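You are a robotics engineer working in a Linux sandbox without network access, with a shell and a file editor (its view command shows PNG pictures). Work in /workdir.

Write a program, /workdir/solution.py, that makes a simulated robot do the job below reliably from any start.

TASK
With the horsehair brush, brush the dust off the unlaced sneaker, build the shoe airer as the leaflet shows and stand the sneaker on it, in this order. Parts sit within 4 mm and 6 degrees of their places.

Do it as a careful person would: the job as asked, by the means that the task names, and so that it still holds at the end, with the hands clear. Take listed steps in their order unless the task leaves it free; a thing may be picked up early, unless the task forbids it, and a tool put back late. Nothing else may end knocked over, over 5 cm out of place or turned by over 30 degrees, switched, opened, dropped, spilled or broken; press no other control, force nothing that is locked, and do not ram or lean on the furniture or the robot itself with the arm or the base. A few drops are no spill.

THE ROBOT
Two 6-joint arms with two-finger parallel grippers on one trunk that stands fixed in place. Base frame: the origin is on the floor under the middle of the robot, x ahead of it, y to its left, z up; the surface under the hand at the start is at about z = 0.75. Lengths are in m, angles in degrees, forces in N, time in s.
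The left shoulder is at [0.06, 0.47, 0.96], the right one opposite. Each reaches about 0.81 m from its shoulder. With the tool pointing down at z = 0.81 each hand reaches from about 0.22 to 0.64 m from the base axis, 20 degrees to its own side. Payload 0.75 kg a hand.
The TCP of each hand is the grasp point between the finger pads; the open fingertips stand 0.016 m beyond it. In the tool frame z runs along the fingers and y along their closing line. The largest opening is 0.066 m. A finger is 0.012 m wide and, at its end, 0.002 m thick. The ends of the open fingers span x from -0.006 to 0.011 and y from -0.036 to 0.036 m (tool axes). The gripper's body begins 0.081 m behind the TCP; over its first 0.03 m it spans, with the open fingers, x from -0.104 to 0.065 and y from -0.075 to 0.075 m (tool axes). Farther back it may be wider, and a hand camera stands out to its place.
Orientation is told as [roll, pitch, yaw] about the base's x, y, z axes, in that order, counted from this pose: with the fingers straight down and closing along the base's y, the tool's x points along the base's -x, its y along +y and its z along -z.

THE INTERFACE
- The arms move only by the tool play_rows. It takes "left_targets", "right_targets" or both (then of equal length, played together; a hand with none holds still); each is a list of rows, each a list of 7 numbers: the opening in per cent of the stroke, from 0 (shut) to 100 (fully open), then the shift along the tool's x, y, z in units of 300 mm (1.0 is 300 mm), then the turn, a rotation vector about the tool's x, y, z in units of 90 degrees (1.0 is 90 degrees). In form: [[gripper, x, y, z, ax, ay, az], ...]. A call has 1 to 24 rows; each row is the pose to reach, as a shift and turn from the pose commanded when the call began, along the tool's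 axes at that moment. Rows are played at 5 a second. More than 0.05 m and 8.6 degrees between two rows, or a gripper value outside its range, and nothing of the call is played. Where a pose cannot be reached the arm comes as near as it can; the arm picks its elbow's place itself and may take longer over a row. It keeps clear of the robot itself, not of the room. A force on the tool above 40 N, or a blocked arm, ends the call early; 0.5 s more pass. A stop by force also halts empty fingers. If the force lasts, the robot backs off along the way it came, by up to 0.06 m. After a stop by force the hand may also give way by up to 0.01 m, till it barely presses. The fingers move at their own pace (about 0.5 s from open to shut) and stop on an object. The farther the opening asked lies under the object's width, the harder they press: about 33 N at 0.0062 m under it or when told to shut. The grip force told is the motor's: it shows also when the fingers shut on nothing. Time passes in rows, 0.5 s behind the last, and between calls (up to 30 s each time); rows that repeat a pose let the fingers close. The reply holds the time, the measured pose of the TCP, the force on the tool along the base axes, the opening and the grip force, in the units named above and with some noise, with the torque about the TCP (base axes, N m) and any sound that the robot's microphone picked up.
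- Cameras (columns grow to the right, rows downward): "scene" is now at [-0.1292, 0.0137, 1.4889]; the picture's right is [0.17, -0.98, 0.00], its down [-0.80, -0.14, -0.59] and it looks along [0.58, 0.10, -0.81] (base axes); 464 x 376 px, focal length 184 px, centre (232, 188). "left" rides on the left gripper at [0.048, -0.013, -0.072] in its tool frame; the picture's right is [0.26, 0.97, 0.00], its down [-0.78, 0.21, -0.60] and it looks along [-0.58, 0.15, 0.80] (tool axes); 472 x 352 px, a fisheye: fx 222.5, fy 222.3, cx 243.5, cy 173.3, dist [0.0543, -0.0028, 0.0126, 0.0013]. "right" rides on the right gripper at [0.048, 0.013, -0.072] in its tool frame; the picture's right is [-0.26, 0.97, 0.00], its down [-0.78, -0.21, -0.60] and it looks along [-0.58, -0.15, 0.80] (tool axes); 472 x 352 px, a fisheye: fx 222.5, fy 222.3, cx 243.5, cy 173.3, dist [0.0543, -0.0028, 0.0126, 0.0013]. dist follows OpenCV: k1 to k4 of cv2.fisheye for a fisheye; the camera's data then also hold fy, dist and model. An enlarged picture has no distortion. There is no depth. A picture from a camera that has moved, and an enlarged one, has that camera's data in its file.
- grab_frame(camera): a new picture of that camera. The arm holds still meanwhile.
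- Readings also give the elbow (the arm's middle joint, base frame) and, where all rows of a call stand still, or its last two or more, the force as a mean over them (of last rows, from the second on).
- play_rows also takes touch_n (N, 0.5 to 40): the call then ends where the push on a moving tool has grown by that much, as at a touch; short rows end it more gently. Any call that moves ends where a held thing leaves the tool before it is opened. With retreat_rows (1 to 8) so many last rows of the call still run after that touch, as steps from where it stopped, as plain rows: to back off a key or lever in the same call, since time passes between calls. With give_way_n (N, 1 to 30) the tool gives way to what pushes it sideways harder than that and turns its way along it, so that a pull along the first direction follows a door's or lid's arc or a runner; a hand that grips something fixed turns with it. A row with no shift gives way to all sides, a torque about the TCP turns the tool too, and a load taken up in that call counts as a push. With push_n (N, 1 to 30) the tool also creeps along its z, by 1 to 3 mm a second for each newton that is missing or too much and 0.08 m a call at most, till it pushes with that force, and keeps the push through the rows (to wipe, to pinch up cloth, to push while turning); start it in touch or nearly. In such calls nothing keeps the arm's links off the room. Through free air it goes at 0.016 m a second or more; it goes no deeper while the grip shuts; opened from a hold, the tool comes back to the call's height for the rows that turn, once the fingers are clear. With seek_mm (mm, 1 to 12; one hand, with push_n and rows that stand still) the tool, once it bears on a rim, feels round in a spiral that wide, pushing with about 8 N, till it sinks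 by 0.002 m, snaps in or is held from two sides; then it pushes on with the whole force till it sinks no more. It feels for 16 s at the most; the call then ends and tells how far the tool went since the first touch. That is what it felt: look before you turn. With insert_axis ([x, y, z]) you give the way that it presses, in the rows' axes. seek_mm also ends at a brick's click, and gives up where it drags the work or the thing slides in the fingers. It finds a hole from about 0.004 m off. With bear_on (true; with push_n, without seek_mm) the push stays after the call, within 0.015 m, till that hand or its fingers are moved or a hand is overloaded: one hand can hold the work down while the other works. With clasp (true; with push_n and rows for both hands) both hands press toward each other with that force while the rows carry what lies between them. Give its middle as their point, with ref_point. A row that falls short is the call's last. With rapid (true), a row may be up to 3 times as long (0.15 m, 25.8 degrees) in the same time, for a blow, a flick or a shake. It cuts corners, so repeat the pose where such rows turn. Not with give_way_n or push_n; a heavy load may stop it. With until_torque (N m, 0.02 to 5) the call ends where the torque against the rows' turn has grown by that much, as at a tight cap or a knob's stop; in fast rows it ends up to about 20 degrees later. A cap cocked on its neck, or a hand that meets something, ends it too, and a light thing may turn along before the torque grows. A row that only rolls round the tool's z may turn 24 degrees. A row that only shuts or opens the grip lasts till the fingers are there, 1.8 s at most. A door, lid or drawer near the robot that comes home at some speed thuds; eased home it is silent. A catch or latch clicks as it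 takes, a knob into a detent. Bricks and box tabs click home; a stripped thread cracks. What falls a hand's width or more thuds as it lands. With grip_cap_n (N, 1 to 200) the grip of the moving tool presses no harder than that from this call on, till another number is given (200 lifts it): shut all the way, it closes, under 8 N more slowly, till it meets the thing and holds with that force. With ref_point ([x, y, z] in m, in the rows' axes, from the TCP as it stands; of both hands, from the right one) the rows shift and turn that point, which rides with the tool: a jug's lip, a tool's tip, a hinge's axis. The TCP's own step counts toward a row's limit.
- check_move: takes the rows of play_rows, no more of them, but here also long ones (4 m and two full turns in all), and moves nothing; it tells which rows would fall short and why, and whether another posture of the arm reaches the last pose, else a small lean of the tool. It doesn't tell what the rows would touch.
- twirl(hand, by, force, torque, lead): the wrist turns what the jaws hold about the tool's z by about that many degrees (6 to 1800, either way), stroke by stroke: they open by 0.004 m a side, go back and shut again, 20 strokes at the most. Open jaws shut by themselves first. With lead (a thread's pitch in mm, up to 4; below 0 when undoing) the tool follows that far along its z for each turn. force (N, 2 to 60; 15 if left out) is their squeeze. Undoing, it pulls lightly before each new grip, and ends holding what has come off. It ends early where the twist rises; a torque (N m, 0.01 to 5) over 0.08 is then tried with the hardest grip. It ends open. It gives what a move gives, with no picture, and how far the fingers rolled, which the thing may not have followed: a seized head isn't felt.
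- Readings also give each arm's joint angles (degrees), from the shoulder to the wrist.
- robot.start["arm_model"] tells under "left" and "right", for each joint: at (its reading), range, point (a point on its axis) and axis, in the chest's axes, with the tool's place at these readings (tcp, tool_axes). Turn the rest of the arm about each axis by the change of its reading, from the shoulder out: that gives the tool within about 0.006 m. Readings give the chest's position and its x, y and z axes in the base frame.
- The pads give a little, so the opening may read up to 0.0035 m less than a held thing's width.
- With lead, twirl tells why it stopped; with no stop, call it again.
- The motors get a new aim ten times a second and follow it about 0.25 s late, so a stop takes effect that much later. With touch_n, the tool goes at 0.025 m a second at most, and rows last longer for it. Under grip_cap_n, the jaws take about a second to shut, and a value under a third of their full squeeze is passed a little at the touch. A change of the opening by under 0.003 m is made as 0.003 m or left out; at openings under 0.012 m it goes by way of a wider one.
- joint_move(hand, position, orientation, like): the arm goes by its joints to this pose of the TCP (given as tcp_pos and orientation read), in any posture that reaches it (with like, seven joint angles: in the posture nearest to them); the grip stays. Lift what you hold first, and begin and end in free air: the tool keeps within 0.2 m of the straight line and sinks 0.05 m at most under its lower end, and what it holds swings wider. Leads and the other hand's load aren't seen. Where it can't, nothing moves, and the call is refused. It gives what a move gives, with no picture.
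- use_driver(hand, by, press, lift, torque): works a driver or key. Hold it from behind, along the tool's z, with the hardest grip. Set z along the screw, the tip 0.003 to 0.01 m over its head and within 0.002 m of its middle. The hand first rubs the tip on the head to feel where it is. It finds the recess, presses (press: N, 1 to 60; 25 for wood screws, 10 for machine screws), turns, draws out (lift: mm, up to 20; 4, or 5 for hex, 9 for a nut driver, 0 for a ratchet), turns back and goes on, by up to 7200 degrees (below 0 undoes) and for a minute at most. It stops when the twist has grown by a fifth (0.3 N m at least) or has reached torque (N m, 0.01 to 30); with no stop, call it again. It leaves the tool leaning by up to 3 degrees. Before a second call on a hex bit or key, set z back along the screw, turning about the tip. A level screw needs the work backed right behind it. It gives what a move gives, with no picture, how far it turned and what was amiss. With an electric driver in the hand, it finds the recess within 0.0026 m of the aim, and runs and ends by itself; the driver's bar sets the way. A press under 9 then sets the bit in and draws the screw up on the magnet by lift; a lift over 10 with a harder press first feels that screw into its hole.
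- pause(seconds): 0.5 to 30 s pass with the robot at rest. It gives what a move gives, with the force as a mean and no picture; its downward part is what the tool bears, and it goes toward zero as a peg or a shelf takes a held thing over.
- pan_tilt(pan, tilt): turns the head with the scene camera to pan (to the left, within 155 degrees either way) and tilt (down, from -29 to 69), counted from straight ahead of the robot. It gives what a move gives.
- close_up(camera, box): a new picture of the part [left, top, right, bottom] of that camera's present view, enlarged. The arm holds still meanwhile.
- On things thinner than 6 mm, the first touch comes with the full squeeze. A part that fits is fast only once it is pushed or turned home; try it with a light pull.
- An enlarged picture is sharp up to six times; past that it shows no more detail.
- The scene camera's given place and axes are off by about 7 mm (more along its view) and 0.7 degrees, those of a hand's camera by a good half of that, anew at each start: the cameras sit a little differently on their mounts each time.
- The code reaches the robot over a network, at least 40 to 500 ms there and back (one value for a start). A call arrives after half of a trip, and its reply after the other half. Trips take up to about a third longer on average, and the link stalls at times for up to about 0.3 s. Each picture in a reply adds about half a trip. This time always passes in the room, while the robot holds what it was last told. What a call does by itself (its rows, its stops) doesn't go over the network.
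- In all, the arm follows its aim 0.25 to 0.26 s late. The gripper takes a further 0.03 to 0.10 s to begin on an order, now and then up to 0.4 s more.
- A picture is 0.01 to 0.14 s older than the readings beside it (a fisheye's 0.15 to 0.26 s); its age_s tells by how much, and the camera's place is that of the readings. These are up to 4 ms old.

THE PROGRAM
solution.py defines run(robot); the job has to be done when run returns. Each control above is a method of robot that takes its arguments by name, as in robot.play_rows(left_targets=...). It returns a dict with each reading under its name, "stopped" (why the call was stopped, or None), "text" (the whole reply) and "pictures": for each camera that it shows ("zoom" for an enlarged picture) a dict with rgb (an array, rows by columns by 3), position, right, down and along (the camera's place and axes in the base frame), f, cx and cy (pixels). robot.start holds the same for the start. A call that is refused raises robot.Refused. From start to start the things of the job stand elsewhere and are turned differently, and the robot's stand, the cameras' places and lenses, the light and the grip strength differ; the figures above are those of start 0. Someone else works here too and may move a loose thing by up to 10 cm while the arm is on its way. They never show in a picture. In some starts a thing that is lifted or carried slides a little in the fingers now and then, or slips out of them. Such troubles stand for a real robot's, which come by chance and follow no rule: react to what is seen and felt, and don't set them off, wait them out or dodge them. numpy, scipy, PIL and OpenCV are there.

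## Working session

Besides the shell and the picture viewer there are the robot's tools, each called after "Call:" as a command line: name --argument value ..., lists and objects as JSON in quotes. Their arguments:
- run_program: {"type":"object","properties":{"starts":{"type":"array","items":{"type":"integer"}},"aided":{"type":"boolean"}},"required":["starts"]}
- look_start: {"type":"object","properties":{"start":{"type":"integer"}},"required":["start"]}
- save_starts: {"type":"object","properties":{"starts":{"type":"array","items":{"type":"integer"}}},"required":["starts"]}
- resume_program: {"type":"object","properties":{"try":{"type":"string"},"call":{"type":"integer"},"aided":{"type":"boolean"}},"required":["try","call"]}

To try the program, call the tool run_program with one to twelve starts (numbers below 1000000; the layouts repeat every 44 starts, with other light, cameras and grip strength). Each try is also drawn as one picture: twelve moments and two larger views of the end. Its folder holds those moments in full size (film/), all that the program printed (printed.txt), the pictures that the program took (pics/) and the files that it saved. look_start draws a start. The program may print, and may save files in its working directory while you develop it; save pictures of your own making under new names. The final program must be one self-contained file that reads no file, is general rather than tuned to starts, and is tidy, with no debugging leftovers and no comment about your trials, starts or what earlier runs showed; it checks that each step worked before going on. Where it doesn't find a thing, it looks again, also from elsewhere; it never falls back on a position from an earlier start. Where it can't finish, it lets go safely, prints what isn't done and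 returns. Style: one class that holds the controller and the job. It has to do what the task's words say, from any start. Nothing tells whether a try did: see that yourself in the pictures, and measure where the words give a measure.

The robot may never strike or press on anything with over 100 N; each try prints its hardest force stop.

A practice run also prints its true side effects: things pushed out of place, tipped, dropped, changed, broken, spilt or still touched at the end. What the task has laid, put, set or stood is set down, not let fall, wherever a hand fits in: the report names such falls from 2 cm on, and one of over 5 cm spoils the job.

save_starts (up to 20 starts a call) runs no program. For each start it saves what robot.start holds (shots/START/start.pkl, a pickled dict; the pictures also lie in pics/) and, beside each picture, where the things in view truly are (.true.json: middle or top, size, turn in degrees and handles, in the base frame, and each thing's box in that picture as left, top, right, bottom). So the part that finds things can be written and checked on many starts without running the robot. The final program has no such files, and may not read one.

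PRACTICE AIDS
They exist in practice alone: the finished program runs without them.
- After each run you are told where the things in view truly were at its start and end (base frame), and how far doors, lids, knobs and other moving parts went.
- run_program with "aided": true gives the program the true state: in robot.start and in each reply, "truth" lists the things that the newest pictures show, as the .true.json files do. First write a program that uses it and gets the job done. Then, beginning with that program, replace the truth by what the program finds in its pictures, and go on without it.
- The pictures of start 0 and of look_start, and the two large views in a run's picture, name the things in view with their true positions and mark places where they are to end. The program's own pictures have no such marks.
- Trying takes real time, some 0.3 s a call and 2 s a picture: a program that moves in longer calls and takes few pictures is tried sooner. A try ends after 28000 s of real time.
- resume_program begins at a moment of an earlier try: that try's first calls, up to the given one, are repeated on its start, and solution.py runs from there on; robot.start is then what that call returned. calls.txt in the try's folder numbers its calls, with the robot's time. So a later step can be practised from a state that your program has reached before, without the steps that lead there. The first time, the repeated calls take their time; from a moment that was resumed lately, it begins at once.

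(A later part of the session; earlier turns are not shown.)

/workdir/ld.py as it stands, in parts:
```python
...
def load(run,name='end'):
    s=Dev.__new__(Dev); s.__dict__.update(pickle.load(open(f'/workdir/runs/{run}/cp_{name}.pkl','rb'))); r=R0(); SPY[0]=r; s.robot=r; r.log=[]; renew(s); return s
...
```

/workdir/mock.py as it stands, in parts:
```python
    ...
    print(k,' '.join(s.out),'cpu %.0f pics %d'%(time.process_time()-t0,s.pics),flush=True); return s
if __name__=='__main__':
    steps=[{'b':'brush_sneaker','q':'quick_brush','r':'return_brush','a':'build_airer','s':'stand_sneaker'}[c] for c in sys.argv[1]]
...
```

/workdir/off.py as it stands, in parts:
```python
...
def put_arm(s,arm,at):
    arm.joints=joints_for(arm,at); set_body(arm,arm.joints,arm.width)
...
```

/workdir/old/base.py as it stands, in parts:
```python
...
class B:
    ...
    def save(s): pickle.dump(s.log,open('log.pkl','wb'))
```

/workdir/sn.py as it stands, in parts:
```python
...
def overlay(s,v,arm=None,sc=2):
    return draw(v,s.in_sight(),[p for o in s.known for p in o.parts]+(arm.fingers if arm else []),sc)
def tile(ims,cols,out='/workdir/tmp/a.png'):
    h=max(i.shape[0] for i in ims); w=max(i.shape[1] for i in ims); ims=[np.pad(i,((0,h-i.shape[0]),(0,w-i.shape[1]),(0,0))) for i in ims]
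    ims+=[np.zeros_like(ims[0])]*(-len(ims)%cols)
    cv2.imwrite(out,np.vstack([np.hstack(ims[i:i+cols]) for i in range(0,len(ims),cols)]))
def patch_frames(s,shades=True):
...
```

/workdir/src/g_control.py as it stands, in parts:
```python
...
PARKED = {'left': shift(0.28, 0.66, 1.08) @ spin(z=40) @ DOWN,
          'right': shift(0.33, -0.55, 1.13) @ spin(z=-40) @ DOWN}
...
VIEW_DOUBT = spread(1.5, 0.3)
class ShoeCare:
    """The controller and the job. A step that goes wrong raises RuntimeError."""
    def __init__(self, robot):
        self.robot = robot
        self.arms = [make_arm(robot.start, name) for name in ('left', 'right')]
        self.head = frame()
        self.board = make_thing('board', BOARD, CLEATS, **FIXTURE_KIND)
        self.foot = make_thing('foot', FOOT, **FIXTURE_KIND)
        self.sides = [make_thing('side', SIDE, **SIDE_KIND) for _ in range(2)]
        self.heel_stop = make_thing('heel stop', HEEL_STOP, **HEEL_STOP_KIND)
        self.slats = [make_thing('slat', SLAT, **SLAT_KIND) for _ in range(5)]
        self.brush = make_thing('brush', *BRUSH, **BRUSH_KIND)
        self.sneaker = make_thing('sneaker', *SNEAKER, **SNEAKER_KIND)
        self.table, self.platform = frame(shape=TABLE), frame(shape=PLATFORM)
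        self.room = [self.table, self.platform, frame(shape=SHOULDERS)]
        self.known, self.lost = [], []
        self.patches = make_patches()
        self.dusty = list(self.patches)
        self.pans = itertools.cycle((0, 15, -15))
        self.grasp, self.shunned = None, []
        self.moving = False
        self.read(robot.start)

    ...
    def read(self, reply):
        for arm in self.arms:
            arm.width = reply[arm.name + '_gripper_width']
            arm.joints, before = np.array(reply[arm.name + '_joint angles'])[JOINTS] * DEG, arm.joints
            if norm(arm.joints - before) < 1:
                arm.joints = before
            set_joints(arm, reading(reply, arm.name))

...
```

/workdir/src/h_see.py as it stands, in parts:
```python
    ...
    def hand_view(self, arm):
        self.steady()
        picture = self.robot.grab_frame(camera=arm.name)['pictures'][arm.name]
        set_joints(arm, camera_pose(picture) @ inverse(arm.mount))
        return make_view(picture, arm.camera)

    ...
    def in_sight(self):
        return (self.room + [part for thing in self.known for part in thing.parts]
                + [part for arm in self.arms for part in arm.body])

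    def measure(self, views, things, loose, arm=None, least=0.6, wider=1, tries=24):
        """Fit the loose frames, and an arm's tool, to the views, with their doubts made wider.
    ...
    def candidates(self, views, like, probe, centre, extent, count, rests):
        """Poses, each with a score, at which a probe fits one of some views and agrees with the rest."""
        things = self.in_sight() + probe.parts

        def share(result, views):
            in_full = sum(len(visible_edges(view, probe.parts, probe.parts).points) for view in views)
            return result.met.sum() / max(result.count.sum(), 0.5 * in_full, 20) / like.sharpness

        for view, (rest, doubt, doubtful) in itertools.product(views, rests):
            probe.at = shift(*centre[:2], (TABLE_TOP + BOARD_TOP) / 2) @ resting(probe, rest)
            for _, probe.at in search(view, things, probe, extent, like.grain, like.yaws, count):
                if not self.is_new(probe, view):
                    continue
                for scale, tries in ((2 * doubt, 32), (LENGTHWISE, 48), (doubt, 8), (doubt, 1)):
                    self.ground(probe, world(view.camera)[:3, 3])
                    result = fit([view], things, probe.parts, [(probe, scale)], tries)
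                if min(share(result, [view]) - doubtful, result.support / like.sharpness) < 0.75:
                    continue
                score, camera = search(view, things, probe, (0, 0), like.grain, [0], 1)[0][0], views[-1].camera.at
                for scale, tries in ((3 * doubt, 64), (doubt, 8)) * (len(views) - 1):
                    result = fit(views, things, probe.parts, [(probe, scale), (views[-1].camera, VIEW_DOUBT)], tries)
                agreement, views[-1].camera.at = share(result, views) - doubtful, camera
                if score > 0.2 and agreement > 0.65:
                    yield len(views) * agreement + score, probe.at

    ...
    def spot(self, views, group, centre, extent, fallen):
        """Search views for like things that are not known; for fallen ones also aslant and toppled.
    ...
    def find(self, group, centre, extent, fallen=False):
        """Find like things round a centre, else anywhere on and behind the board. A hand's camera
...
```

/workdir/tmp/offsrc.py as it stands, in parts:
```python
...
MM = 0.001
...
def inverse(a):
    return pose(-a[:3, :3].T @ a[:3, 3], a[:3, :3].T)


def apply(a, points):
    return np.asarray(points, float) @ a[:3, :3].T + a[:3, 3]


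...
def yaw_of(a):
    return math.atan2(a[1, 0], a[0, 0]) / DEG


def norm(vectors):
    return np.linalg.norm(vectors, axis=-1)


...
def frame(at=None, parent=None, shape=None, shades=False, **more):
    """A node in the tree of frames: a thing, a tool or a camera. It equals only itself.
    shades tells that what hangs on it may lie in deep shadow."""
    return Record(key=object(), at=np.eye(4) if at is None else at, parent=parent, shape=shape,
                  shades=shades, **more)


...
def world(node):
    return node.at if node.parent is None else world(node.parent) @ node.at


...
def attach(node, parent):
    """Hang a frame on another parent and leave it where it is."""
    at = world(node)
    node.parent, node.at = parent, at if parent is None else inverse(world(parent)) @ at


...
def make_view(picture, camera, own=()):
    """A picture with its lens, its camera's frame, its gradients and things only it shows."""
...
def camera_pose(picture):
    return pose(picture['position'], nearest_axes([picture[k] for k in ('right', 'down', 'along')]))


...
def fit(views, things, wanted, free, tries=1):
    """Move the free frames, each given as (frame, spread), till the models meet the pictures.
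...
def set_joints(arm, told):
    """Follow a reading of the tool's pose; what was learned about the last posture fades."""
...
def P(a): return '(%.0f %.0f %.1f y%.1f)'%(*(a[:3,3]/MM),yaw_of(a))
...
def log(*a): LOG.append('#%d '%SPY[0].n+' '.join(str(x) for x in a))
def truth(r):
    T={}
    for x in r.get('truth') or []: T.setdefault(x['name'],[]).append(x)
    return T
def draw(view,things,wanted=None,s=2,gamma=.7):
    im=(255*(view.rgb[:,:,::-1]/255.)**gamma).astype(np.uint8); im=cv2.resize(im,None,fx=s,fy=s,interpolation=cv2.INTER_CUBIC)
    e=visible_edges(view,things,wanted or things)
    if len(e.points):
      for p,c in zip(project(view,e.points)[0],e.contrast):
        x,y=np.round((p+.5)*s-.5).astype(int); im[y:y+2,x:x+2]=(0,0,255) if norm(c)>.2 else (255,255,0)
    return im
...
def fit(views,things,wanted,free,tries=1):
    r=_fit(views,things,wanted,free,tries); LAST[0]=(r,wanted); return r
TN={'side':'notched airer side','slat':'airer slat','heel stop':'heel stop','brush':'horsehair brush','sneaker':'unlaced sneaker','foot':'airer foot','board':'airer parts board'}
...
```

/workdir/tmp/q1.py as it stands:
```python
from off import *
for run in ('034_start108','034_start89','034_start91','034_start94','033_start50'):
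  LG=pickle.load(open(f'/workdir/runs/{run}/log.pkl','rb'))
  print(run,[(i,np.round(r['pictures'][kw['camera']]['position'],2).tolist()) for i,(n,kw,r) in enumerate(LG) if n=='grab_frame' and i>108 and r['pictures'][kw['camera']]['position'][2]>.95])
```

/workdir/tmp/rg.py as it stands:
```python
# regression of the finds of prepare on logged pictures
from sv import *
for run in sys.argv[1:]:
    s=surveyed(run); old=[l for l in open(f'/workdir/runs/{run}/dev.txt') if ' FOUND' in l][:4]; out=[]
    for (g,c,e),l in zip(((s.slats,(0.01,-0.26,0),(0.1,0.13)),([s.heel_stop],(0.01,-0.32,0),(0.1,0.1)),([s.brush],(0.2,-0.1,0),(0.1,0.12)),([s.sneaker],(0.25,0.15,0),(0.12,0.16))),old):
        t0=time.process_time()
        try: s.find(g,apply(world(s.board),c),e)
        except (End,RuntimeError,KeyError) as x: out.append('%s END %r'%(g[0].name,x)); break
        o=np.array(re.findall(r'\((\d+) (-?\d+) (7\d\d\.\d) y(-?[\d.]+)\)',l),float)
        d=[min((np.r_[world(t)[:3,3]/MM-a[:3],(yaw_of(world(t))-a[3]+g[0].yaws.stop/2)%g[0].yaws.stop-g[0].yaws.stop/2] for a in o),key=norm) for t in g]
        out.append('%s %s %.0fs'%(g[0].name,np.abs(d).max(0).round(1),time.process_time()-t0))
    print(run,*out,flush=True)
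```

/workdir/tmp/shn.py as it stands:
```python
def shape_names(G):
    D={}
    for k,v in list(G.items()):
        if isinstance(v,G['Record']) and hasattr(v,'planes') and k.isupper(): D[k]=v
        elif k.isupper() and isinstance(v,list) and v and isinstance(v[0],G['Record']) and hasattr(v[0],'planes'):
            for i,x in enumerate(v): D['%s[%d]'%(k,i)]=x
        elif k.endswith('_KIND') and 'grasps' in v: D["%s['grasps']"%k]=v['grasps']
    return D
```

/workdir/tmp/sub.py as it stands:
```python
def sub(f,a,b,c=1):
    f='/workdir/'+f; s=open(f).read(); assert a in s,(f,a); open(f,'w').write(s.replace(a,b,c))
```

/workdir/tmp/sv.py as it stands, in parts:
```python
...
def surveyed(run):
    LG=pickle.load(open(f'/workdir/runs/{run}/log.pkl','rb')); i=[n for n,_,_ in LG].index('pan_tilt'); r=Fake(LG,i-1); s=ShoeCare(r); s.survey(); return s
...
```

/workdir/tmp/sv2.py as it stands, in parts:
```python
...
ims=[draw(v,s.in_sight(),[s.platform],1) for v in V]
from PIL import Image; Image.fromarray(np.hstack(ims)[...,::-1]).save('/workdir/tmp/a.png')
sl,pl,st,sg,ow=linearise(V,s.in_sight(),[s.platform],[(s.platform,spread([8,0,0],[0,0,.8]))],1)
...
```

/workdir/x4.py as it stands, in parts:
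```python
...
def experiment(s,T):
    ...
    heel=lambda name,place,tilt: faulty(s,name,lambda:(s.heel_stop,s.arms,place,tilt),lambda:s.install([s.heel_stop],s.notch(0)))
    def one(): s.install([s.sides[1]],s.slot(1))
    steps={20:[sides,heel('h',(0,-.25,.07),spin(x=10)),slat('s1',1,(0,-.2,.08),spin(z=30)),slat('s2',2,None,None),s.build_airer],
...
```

```bash
cd /workdir; cat > tmp/sp23.py <<'E'
from sn import *
cv2.imwrite,_w=(lambda *a:0),cv2.imwrite
def case(run,cp,i,j,name,x,y,verbose=False):
    LG=pickle.load(open(f'/workdir/runs/{run}/log.pkl','rb'))
    s=load(run,cp); patch_frames(s)
    held=[a for a in s.arms if a.held]
    t=held[0].held if held else eval('s.'+name)
    for a in held: attach(t,None); a.held=None
    if t in s.known: s.known.remove(t)
    while 'zoom' not in LG[i][2].get('pictures',{}): i+=1
    v=make_view(LG[i][2]['pictures']['zoom'],s.head)
    while LG[j][0]!='grab_frame': j-=1
    arm=s.arms[LG[j][1]['camera']=='right']; pic=LG[j][2]['pictures'][arm.name]
    for a in s.arms: put_arm(s,a,PARKED[a.name])
    s.read(LG[j-1][2]); set_joints(arm,camera_pose(pic)@inverse(arm.mount)); h=make_view(pic,arm.camera)
    ok=s.measure([h],[s.board],[],arm,0.4,tries=64); h.camera=frame(world(h.camera)); h.own=[frame(world(p),None,p.shape) for p in arm.body[:4]]
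    for a in s.arms: put_arm(s,a,PARKED[a.name])
    t0=time.process_time(); C=lambda p:(apply(p,t.corners).mean(0)/MM).round()
    if verbose:
        c=s.candidates
        def cc(*a):
            for sc,at in c(*a): print('   %.2f'%sc,C(at),'y%.0f'%yaw_of(at),at[:3,2].round(2)); yield sc,at
        s.candidates=cc
    m=s.spot([v,h],[t],np.array([x,y,750])*MM,(.12,.12),True)
    c=C(world(t)); T=min(truth(LG[i][2]).get(TN[t.name]),key=lambda q:norm(np.array(q['centre'])/MM-c))
    print(run,i,j,t.name,'reg',ok,'missing',len(m),c,'y%.0f'%yaw_of(world(t)),world(t)[:3,2].round(2),'err',(c-np.array(T['centre'])/MM).round(),T['yaw'],T['tilt'],'%.0fs'%(time.process_time()-t0),flush=True)
    return [overlay(s,v),overlay(s,h)]
CASES=[('034_start108','t1',117,127,'heel_stop',275,-219),('034_start108','t1',117,145,'heel_stop',275,-219),
('034_start89','t1',65,82,'sides[1]',331,149),('034_start89','t4',135,143,'sides[1]',340,140),
('034_start91','t3',264,279,'',322,-68),('034_start91','t5',316,319,'',315,-120),('034_start91','t5',316,324,'',315,-120),
('034_start94','t1',127,142,'',327,29),('033_start50','t1',115,148,'heel_stop',316,-130)]
if __name__=='__main__':
    ims=[]
    for k in sys.argv[2:]:
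        c=list(CASES[int(k)])
        if not c[4]: c[4]="slats[int(np.argmin([norm(world(t)[:3,3]-(%f,%f,.86)) for t in s.slats]))]"%(c[5]*MM,c[6]*MM); c[4]='slats[K]'
        if c[4]=='slats[K]':
            s=load(c[0],c[1]); c[4]='slats[%d]'%np.argmax([world(t)[2,3] for t in s.slats])
        ims+=case(*c,verbose=sys.argv[1]=='v')
    cv2.imwrite=_w; tile(ims,2,'/workdir/tmp/a%s.png'%sys.argv[2])
E
(./py tmp/sp23.py v 0 1 2 3 > tmp/o0.txt 2>&1 &) ; ./py tmp/sp23.py v 4 5 6 7 8 > tmp/o1.txt 2>&1; sleep 20; cat tmp/o0.txt tmp/o1.txt
```

```text
   2.52 [ 387. -280.  775.] y87 [-0.58  0.08  0.81]
   2.36 [ 259. -188.  777.] y-1 [ 0.02  1.   -0.02]
   2.25 [ 247. -218.  777.] y0 [0. 0. 1.]
   1.94 [ 236. -213.  785.] y174 [ 0.29 -0.13  0.95]
   2.15 [ 400. -148.  779.] y100 [0.85 0.01 0.53]
034_start108 117 127 heel stop reg True missing 0 [ 387. -280.  775.] y87 [-0.58  0.08  0.81] err [138. -98.  -3.] -92.0 90 30s
   2.55 [ 250. -223.  766.] y180 [0.   0.07 1.  ]
   2.44 [ 385. -279.  778.] y91 [-0.58 -0.03  0.81]
   2.37 [ 253. -185.  786.] y-1 [ 0.02  1.   -0.04]
   1.88 [ 247. -218.  777.] y-0 [0. 0. 1.]
034_start108 117 145 heel stop reg True missing 0 [ 385. -279.  778.] y-89 [-0.58 -0.03  0.81] err [136. -97.   0.] -92.0 90 28s
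   2.44 [361. 149. 774.] y11 [ 0.98 -0.    0.19]
   2.49 [361. 149. 774.] y11 [ 0.98 -0.    0.19]
034_start89 65 82 side reg True missing 0 [361. 149. 774.] y11 [ 0.98 -0.    0.19] err [-4.  5. -4.] -91.0 80 26s
   2.43 [413.  20. 780.] y180 [-0.61  0.03  0.79]
   2.51 [354. 111. 778.] y150 [-0.85  0.52 -0.02]
   2.51 [354. 111. 778.] y150 [-0.85  0.52 -0.02]
034_start89 135 143 side reg True missing 0 [354. 111. 778.] y150 [-0.85  0.52 -0.02] err [13.  0.  0.] -121.0 90 46s
   2.20 [293. -38. 819.] y0 [0. 0. 1.]
   2.07 [294. -37. 820.] y0 [-0.02 -0.04  1.  ]
   2.62 [322. -41. 824.] y0 [-0.01  0.52  0.85]
   2.35 [303. -38. 818.] y-0 [0.05 0.   1.  ]
   2.83 [323. -38. 819.] y0 [0. 0. 1.]
   2.44 [301. -38. 819.] y0 [0. 0. 1.]
   2.64 [321. -41. 825.] y0 [-0.    0.52  0.85]
   2.71 [321. -41. 825.] y0 [-0.    0.52  0.85]
   2.66 [322. -39. 823.] y0 [-0.    0.21  0.98]
   2.66 [322. -39. 823.] y0 [-0.    0.23  0.97]
   2.64 [322. -39. 823.] y0 [-0.    0.2   0.98]
034_start91 264 279 slat reg True missing 0 [323. -38. 819.] y0 [0. 0. 1.] err [-1. -1. -7.] 90.0 123 36s
   1.88 [ 327. -125.  809.] y175 [0. 0. 1.]
   2.20 [ 347. -124.  810.] y180 [-0.6  -0.32  0.73]
   2.85 [ 344. -131.  813.] y-180 [-0.5   0.64  0.58]
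034_start91 316 319 slat reg True missing 0 [ 344. -131.  813.] y0 [-0.5   0.64  0.58] err [ 0. -5. -3.] 125.0 121 34s
   2.24 [ 313. -120.  841.] y174 [0. 0. 1.]
   2.31 [ 343. -123.  814.] y-180 [-0.62 -0.35  0.7 ]
   2.73 [ 347. -128.  809.] y179 [-0.59  0.17  0.79]
   2.87 [ 346. -131.  811.] y179 [-0.47  0.64  0.61]
   2.87 [ 346. -131.  812.] y-0 [-0.48  0.64  0.6 ]
   2.85 [ 344. -131.  814.] y-0 [-0.58 -0.43  0.69]
034_start91 316 324 slat reg True missing 0 [ 346. -131.  811.] y-1 [-0.47  0.64  0.61] err [ 2. -5. -5.] 125.0 121 34s
   2.08 [302.  31. 827.] y4 [0. 0. 1.]
   2.08 [302.  31. 827.] y4 [0. 0. 1.]
   2.06 [306.  30. 818.] y3 [-0.2   0.17  0.97]
   2.76 [336.  33. 803.] y3 [-0.5   0.07  0.86]
   2.21 [309.  30. 820.] y3 [-0.36  0.17  0.92]
   2.69 [335.  32. 803.] y3 [-0.5   0.18  0.84]
   2.54 [334.  33. 805.] y3 [-0.56 -0.    0.83]
   2.55 [334.  33. 805.] y3 [-0.55 -0.01  0.83]
   2.55 [334.  33. 805.] y3 [-0.54 -0.02  0.84]
   2.27 [349.  33. 807.] y3 [-0.54  0.2   0.82]
   2.56 [336.  34. 803.] y3 [-0.5  -0.05  0.86]
   2.55 [334.  33. 805.] y3 [-0.54 -0.02  0.84]
034_start94 127 142 slat reg True missing 0 [336.  33. 803.] y3 [-0.5   0.07  0.86] err [ 4. -3. -2.] 86.0 146 39s
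   2.33 [ 304. -108.  792.] y-1 [0.05 0.7  0.71]
   1.67 [ 314. -121.  768.] y0 [ 0.02 -0.97 -0.25]
   2.19 [301. -94. 777.] y-0 [0. 0. 1.]
   2.34 [ 308. -108.  787.] y179 [0.04 0.7  0.71]
   2.29 [ 306. -107.  791.] y180 [0.04 0.66 0.75]
   1.95 [ 346. -109.  783.] y179 [0.04 0.71 0.7 ]
   2.30 [ 311. -109.  781.] y-1 [0.04 0.71 0.71]
   2.51 [ 314. -109.  778.] y-0 [0.02 0.67 0.74]
   1.98 [ 312. -108.  790.] y1 [-0.12  0.7   0.7 ]
033_start50 115 148 heel stop reg True missing 0 [ 314. -109.  778.] y-0 [0.02 0.67 0.74] err [-2. -1.  2.] -90.0 39 34s
```

```bash
cd /workdir; cp src/h_see.py tmp/h_see.keep; cat > /tmp/e.py <<'E'
from sub import sub
sub('src/h_see.py',"""                if score > 0.2 and agreement""","""                print('        met %d/%d sup %.2f agree %.2f score %.2f'%(result.met.sum(),result.count.sum(),result.support,agreement,score),['%.2f'%share(fit([v],things,probe.parts,[(probe,0.01*doubt),(v.camera,1e-3*VIEW_DOUBT if v is views[0] else VIEW_DOUBT)]),[v]) for v in views]); views[-1].camera.at=camera
                if score > 0.2 and agreement""")
E
PYTHONPATH=tmp python3 /tmp/e.py; (./py tmp/sp23.py v 0 1 3 > tmp/o0.txt 2>&1 &) ; sleep 2; ./py tmp/sp23.py v 2 5 8 > tmp/o1.txt 2>&1; sleep 15; cp tmp/h_see.keep src/h_see.py; cat tmp/o0.txt tmp/o1.txt
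```

```text
        met 61/102 sup 0.63 agree 0.62 score 0.69 ['0.89', '0.53']
        met 77/87 sup 0.52 agree 0.96 score 0.13 ['1.12', '0.97']
        met 41/42 sup 0.75 agree 1.00 score 0.51 ['1.12', '0.76']
   2.52 [ 387. -280.  775.] y87 [-0.58  0.08  0.81]
        met 99/111 sup 0.78 agree 0.97 score 0.40 ['1.09', '1.07']
   2.34 [ 258. -187.  778.] y-1 [ 0.02  1.   -0.04]
        met 84/112 sup 0.51 agree 0.88 score 0.49 ['0.75', '1.03']
   2.25 [ 247. -218.  777.] y0 [0. 0. 1.]
        met 76/107 sup 0.65 agree 0.76 score 0.43 ['0.84', '0.65']
   1.94 [ 237. -213.  786.] y174 [ 0.28 -0.13  0.95]
        met 92/103 sup 0.41 agree 0.97 score 0.11 ['1.06', '1.02']
        met 90/102 sup 0.44 agree 0.96 score 0.11 ['1.06', '1.02']
        met 42/65 sup 0.46 agree 0.48 score 0.17 ['0.47', '0.57']
        met 92/100 sup 0.45 agree 1.00 score 0.08 ['1.13', '1.04']
        met 82/90 sup 0.49 agree 0.99 score 0.12 ['1.12', '1.02']
        met 58/75 sup 0.36 agree 0.83 score 0.49 ['0.81', '1.13']
   2.15 [ 400. -148.  779.] y100 [0.85 0.01 0.53]
034_start108 117 127 heel stop reg True missing 0 [ 387. -280.  775.] y87 [-0.58  0.08  0.81] err [138. -98.  -3.] -92.0 90 39s
        met 81/94 sup 0.56 agree 0.93 score 0.69 ['1.03', '0.97']
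   2.55 [ 250. -223.  766.] y180 [0.   0.07 1.  ]
        met 66/117 sup 0.34 agree 0.58 score 0.12 ['0.67', '0.65']
        met 32/36 sup 0.52 agree 0.97 score 0.51 ['1.07', '0.18']
   2.44 [ 385. -279.  778.] y91 [-0.58 -0.03  0.81]
        met 107/118 sup 0.93 agree 0.99 score 0.40 ['1.06', '1.09']
   2.37 [ 253. -185.  786.] y-1 [ 0.02  1.   -0.04]
        met 89/128 sup 0.50 agree 0.82 score 0.19 ['0.74', '0.25']
        met 89/128 sup 0.50 agree 0.82 score 0.19 ['0.74', '0.25']
        met 89/126 sup 0.53 agree 0.83 score 0.22 ['0.75', '0.30']
   1.88 [ 247. -218.  777.] y-0 [0. 0. 1.]
034_start108 117 145 heel stop reg True missing 0 [ 385. -279.  778.] y-89 [-0.58 -0.03  0.81] err [136. -97.   0.] -92.0 90 32s
        met 65/73 sup 0.27 agree 0.95 score 0.52 ['1.10', '0.94']
   2.43 [413.  20. 780.] y180 [-0.61  0.03  0.79]
        met 186/226 sup 0.85 agree 0.89 score 0.73 ['0.93', '1.05']
   2.50 [354. 111. 778.] y149 [-0.85  0.52 -0.02]
        met 187/226 sup 0.86 agree 0.89 score 0.73 ['0.93', '1.05']
   2.51 [354. 111. 778.] y150 [-0.85  0.52 -0.02]
034_start89 135 143 side reg True missing 0 [354. 111. 778.] y150 [-0.85  0.52 -0.02] err [13.  0.  0.] -121.0 90 48s
        met 133/167 sup 0.77 agree 0.86 score 0.73 ['0.94', '0.00']
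   2.44 [361. 149. 774.] y11 [ 0.98 -0.    0.19]
        met 133/167 sup 0.77 agree 0.86 score 0.77 ['0.94', '0.00']
   2.49 [361. 149. 774.] y11 [ 0.98 -0.    0.19]
034_start89 65 82 side reg True missing 0 [361. 149. 774.] y11 [ 0.98 -0.    0.19] err [-4.  5. -4.] -91.0 80 34s
        met 60/91 sup 0.49 agree 0.72 score 0.45 ['0.96', '0.38']
   1.88 [ 327. -125.  809.] y175 [0. 0. 1.]
        met 110/149 sup 0.75 agree 0.72 score 0.76 ['0.83', '0.79']
   2.20 [ 347. -124.  810.] y180 [-0.6  -0.32  0.73]
        met 108/108 sup 1.00 agree 1.01 score 0.83 ['1.09', '1.09']
   2.85 [ 344. -131.  813.] y-180 [-0.5   0.64  0.58]
034_start91 316 319 slat reg True missing 0 [ 344. -131.  813.] y0 [-0.5   0.64  0.58] err [ 0. -5. -3.] 125.0 121 36s
        met 101/128 sup 0.64 agree 0.85 score 0.63 ['0.97', '0.91']
   2.33 [ 304. -108.  792.] y-1 [0.05 0.7  0.71]
        met 96/144 sup 0.64 agree 0.70 score 0.26 ['0.66', '0.99']
   1.67 [ 314. -121.  768.] y0 [ 0.02 -0.97 -0.25]
        met 96/127 sup 0.56 agree 0.89 score 0.41 ['0.88', '0.89']
   2.19 [301. -94. 777.] y-0 [0. 0. 1.]
        met 72/89 sup 0.72 agree 0.95 score -0.06 ['0.89', '1.00']
        met 61/87 sup 0.53 agree 0.82 score -0.06 ['0.80', '0.78']
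        met 82/108 sup 0.47 agree 0.81 score 0.11 ['0.81', '0.95']
        met 103/120 sup 0.70 agree 0.93 score 0.48 ['0.97', '0.99']
   2.34 [ 308. -108.  787.] y179 [0.04 0.7  0.71]
        met 102/122 sup 0.70 agree 0.90 score 0.48 ['0.95', '1.00']
   2.29 [ 306. -107.  791.] y180 [0.03 0.66 0.75]
        met 64/97 sup 0.17 agree 0.70 score 0.53 ['0.70', '0.88']
   1.93 [ 346. -109.  783.] y180 [0.04 0.71 0.7 ]
        met 93/113 sup 0.63 agree 0.89 score 0.53 ['0.95', '1.06']
   2.30 [ 311. -109.  781.] y-1 [0.04 0.71 0.71]
        met 101/117 sup 0.72 agree 0.94 score 0.64 ['1.00', '1.05']
   2.51 [ 314. -109.  778.] y-0 [0.02 0.67 0.74]
        met 87/121 sup 0.47 agree 0.77 score 0.47 ['0.77', '0.96']
   2.01 [ 312. -108.  790.] y1 [-0.12  0.7   0.7 ]
033_start50 115 148 heel stop reg True missing 0 [ 314. -109.  778.] y-0 [0.02 0.67 0.74] err [-2. -1.  2.] -90.0 39 34s
```

View /workdir/tmp/a0.png

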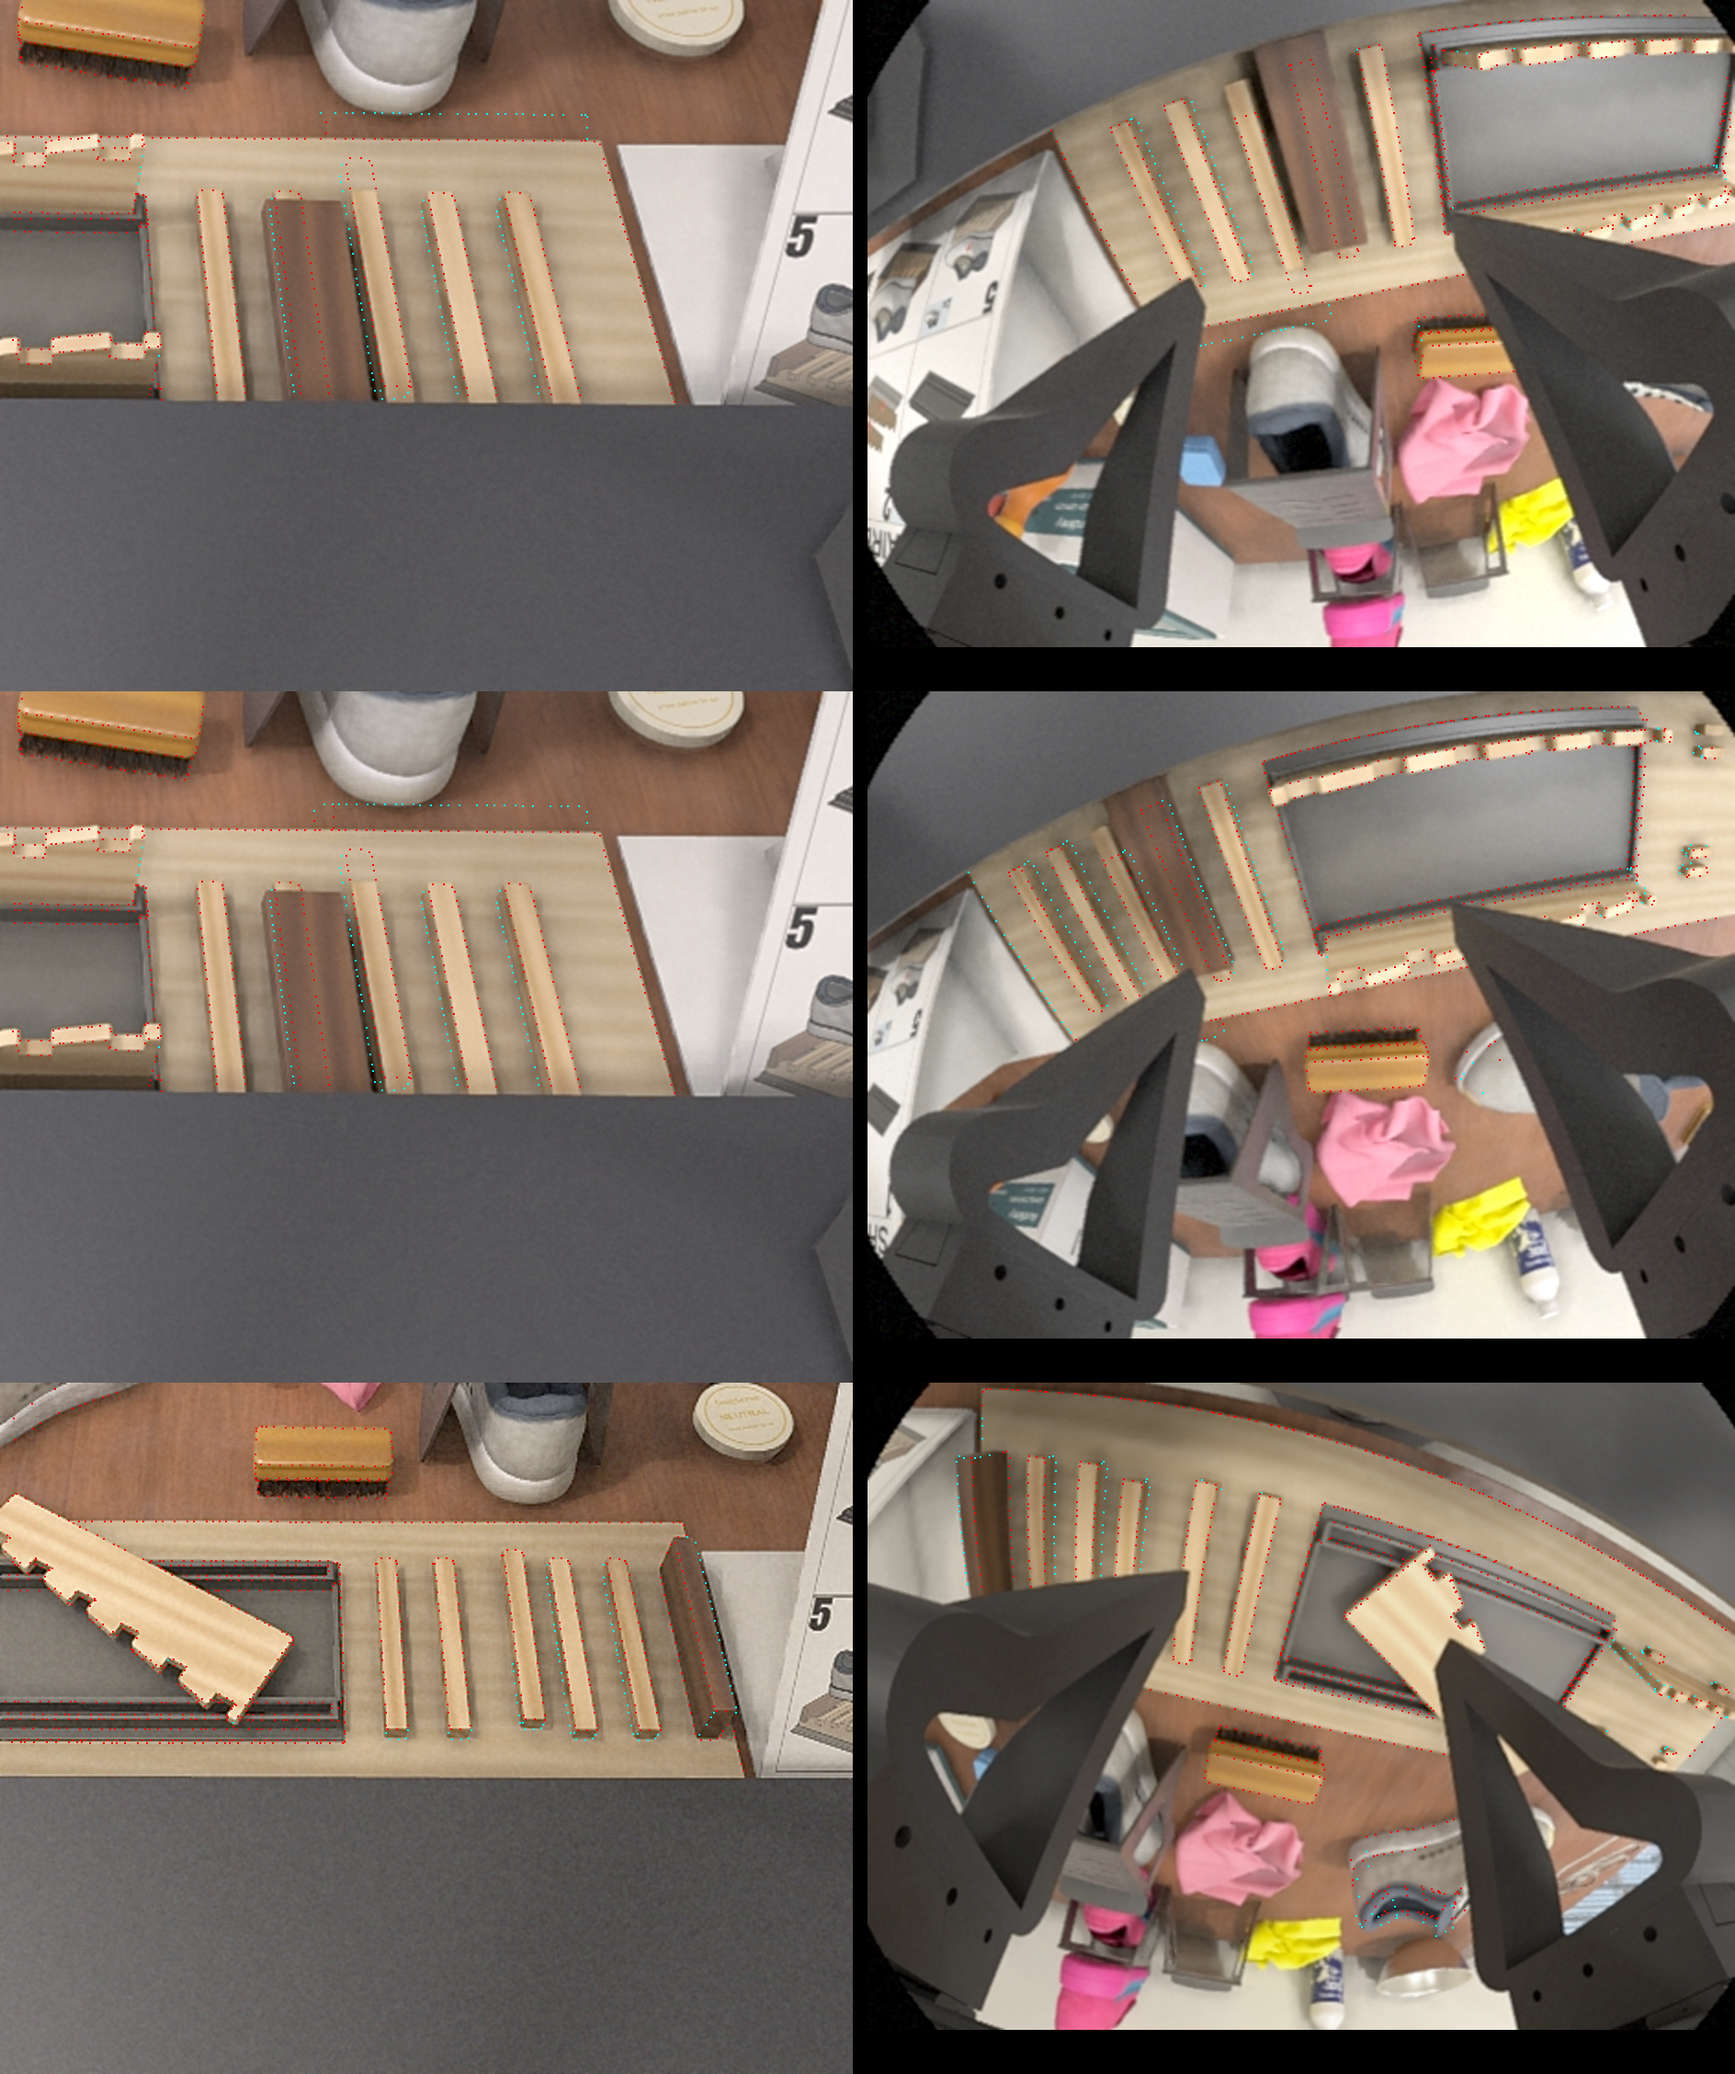

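```bash
cd /workdir; cat > /tmp/e.py <<'E'
from sub import sub
sub('src/h_see.py',"yield len(views) * agreement + score, probe.at","yield len(views) * agreement + score + result.support + math.log(result.met.sum()) / 2, probe.at")
E
PYTHONPATH=tmp python3 /tmp/e.py; grep -m4 'FOUND' runs/034_start108/dev.txt | cut -c1-700;  grep -m1 'FOUND' runs/033_start64/dev.txt | cut -c1-700; (./py tmp/sp23.py q 0 1 3 4 > tmp/o0.txt 2>&1 &) ; sleep 2; ./py tmp/rg.py 034_start108 033_start64 031_start20 031_start21 031_start22 031_start23 034_start89 034_start91; sleep 60; cat tmp/o0.txt
```

```text
#22 FOUND (273 -140 756.0 y-0.1)up[0. 0. 1.] (273 -312 756.0 y-0.4)up[0. 0. 1.] (273 -183 756.0 y-0.3)up[0. 0. 1.] (272 -269 756.0 y-0.3)up[0. 0. 1.] (296 -226 756.0 y-0.3)up[0. 0. 1.] 4s
#23 FOUND (272 -356 756.0 y-0.4)up[0. 0. 1.] 3s
#24 FOUND (460 -90 750.0 y79.2)up[0. 0. 1.] 2s
#25 FOUND (505 126 749.0 y-86.4)up[0. 0. 1.] 4s
#22 FOUND (267 -172 756.0 y-0.3)up[0. 0. 1.] (266 -258 756.0 y-0.3)up[0. 0. 1.] (266 -301 756.0 y-0.4)up[0. 0. 1.] (266 -214 756.0 y-0.4)up[0. 0. 1.] (267 -128 756.0 y-0.1)up[0. 0. 1.] 2s
034_start108 slat [0.2 0.3 0.  0. ] 3s heel stop [0.1 0.3 0.  0. ] 2s brush [0.5 0.  0.  0. ] 1s sneaker [0.3 0.4 0.  0. ] 3s
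033_start64 slat [0.5 0.5 0.  0. ] 3s heel stop [0.4 0.5 0.  0. ] 2s brush [0.3 0.3 0.  0. ] 1s sneaker [0.2 0.2 0.  0. ] 3s
031_start20 slat [2.3 0.4 0.  0.1] 3s heel stop [2.3 0.1 0.  0.1] 2s brush [1.8 0.  0.  0. ] 1s sneaker [2.2 0.2 1.  0. ] 2s
031_start21 slat [1.6 0.3 0.  0. ] 3s heel stop END End('close_up')
031_start22 slat [0.5 0.2 0.  0. ] 3s heel stop [0.3 0.1 0.  0. ] 2s brush [0.4 0.  0.  0. ] 1s sneaker [1.4 0.4 1.  0. ] 3s
031_start23 slat [0.5 0.2 0.  0. ] 3s heel stop [0.1 0.5 0.  0. ] 3s brush [0.3 0.1 0.  0. ] 1s sneaker [0.7 0.5 1.  0. ] 3s
034_start89 slat [0.5 0.5 0.  0. ] 3s heel stop [0.  0.3 0.  0. ] 2s brush [0.1 0.2 0.  0. ] 1s sneaker [0.4 0.3 0.  0. ] 3s
034_start91 slat [0.4 0.4 0.  0. ] 3s heel stop [0.1 0.4 0.  0. ] 2s brush [0.2 0.4 0.  0. ] 1s sneaker [0.2 0.4 0.  0. ] 2s
034_start108 117 127 heel stop reg True missing 0 [ 259. -188.  777.] y-1 [ 0.02  1.   -0.02] err [10. -6. -1.] -92.0 90 36s
034_start108 117 145 heel stop reg True missing 0 [ 385. -279.  778.] y-89 [-0.58 -0.03  0.81] err [136. -97.   0.] -92.0 90 32s
034_start89 135 143 side reg True missing 0 [354. 111. 778.] y150 [-0.85  0.52 -0.02] err [13.  0.  0.] -121.0 90 45s
```

```bash
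cd /workdir; cat > tmp/q2.py <<'E'
from sv import *
G=ShoeCare.spot.__globals__; _s=G['search']; _f=G['fit']
def se(*a):
    r=_s(*a); print('        score' if len(r)==1 else '',[(round(float(x),2),*(p[:2,3]/MM).round().astype(int).tolist(),round(yaw_of(p))) for x,p in r]); return r
def f(v,t,w,free,tries):
    r=_f(v,t,w,free,tries); p=free[0][0].at
    print('    ',tries,P(p),r.met,r.count,'%.2f'%r.support)
    return r
run=sys.argv[1]; s=surveyed(run)
for k,(g,c,e) in enumerate(((s.slats,(0.01,-0.26,0),(0.1,0.13)),([s.heel_stop],(0.01,-0.32,0),(0.1,0.1)))):
    if k==int(sys.argv[2]): G['search']=se; G['fit']=f
    try: s.find(g,apply(world(s.board),c),e)
    except End: pass
    if k==int(sys.argv[2]): break
v=make_view(s.robot.LG[s.robot.i-(len(sys.argv)>3)][2]['pictures']['zoom'],s.head)
import PIL.Image
PIL.Image.fromarray(draw(v,s.in_sight(),[p for o in s.known for p in o.parts],3)[:,:,::-1]).save('/workdir/tmp/a.png')
E
./py tmp/q2.py 031_start21 1 x| head -32;  ./py tmp/q2.py 034_start108 0 | head -70
```

```text
 [(0.73, 284, -314, 0), (0.73, 284, -226, 0), (0.72, 284, -184, 0), (0.71, 284, -140, 0), (0.68, 302, -314, 0), (0.68, 282, -270, 0), (0.66, 302, -226, 0), (0.65, 302, -184, 0), (0.65, 302, -140, 0), (0.64, 266, -314, 0), (0.64, 266, -226, 0), (0.63, 266, -140, 0), (0.63, 300, -270, 0)]
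     32 (282 -312 756.0 y-0.3) [44.] [48.] 0.62
     48 (273 -312 756.0 y-0.3) [46.] [46.] 1.00
     8 (273 -312 756.0 y-0.4) [46.] [46.] 1.00
     1 (273 -312 756.0 y-0.4) [46.] [46.] 1.00
        score [(0.8, 273, -312, 0)]
     32 (283 -226 756.0 y-0.4) [46.] [51.] 0.60
     48 (283 -226 756.0 y-0.4) [46.] [51.] 0.47
     8 (283 -226 756.0 y-0.4) [46.] [51.] 0.60
     1 (283 -226 756.0 y-0.4) [46.] [51.] 0.60
     32 (285 -183 756.0 y-0.3) [47.] [53.] 0.61
     48 (273 -183 756.0 y-0.3) [47.] [47.] 1.00
     8 (273 -183 756.0 y-0.3) [47.] [47.] 1.00
     1 (273 -183 756.0 y-0.3) [47.] [47.] 1.00
        score [(0.78, 273, -183, 0)]
     32 (286 -140 756.0 y-0.1) [48.] [53.] 0.92
     48 (286 -140 756.0 y-0.1) [48.] [53.] 0.97
     8 (286 -140 756.0 y-0.1) [48.] [53.] 0.92
     1 (286 -140 756.0 y-0.1) [48.] [53.] 0.92
        score [(0.84, 286, -140, 0)]
     32 (298 -312 756.0 y-0.3) [41.] [52.] 0.68
     48 (294 -312 756.0 y-0.3) [42.] [53.] 0.66
     8 (294 -312 756.0 y-0.4) [42.] [53.] 0.68
     1 (294 -312 756.0 y-0.4) [43.] [53.] 0.68
     32 (282 -269 756.0 y-0.3) [45.] [50.] 0.59
     48 (272 -269 756.0 y-0.3) [46.] [47.] 0.91
     8 (272 -269 756.0 y-0.3) [46.] [47.] 0.93
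     1 (272 -269 756.0 y-0.3) [46.] [47.] 0.93
        score [(0.74, 272, -269, 0)]
     32 (296 -226 756.0 y-0.3) [45.] [56.] 0.70
     48 (296 -226 756.0 y-0.3) [45.] [56.] 0.68
     8 (296 -226 756.0 y-0.3) [45.] [56.] 0.70
     1 (296 -226 756.0 y-0.3) [45.] [56.] 0.70
        score [(0.68, 296, -226, 0)]
     32 (298 -183 756.0 y-0.3) [46.] [57.] 0.70
     48 (285 -183 756.0 y-0.3) [47.] [53.] 0.48
     8 (285 -183 756.0 y-0.3) [47.] [53.] 0.61
     1 (285 -183 756.0 y-0.3) [47.] [53.] 0.61
     32 (301 -140 756.0 y-0.0) [43.] [56.] 0.50
     48 (287 -140 756.0 y-0.0) [48.] [53.] 0.97
     8 (287 -140 756.0 y-0.1) [48.] [53.] 0.92
     1 (286 -140 756.0 y-0.1) [48.] [53.] 0.92
        score [(0.84, 286, -140, 0)]
     32 (272 -312 756.0 y-0.3) [46.] [46.] 1.00
     48 (273 -312 756.0 y-0.3) [46.] [46.] 1.00
     8 (273 -312 756.0 y-0.4) [46.] [46.] 1.00
     1 (273 -312 756.0 y-0.4) [46.] [46.] 1.00
        score [(0.8, 273, -312, 0)]
     32 (259 -226 756.0 y-0.4) [41.] [43.] 0.64
     48 (249 -226 756.0 y-0.4) [39.] [41.] 0.54
     8 (248 -226 756.0 y-0.4) [35.] [37.] 0.63
     1 (246 -226 756.0 y-0.4) [35.] [37.] 0.63
     32 (263 -140 756.0 y-0.2) [41.] [43.] 0.63
     48 (273 -140 756.0 y-0.2) [47.] [47.] 1.00
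     8 (273 -140 756.0 y-0.1) [47.] [47.] 1.00
     1 (273 -140 756.0 y-0.1) [47.] [47.] 1.00
        score [(0.94, 273, -140, 0)]
     32 (297 -269 756.0 y-0.3) [43.] [54.] 0.70
     48 (293 -269 756.0 y-0.3) [44.] [55.] 0.50
     8 (293 -269 756.0 y-0.2) [44.] [55.] 0.52
     1 (293 -269 756.0 y-0.2) [44.] [55.] 0.52
```

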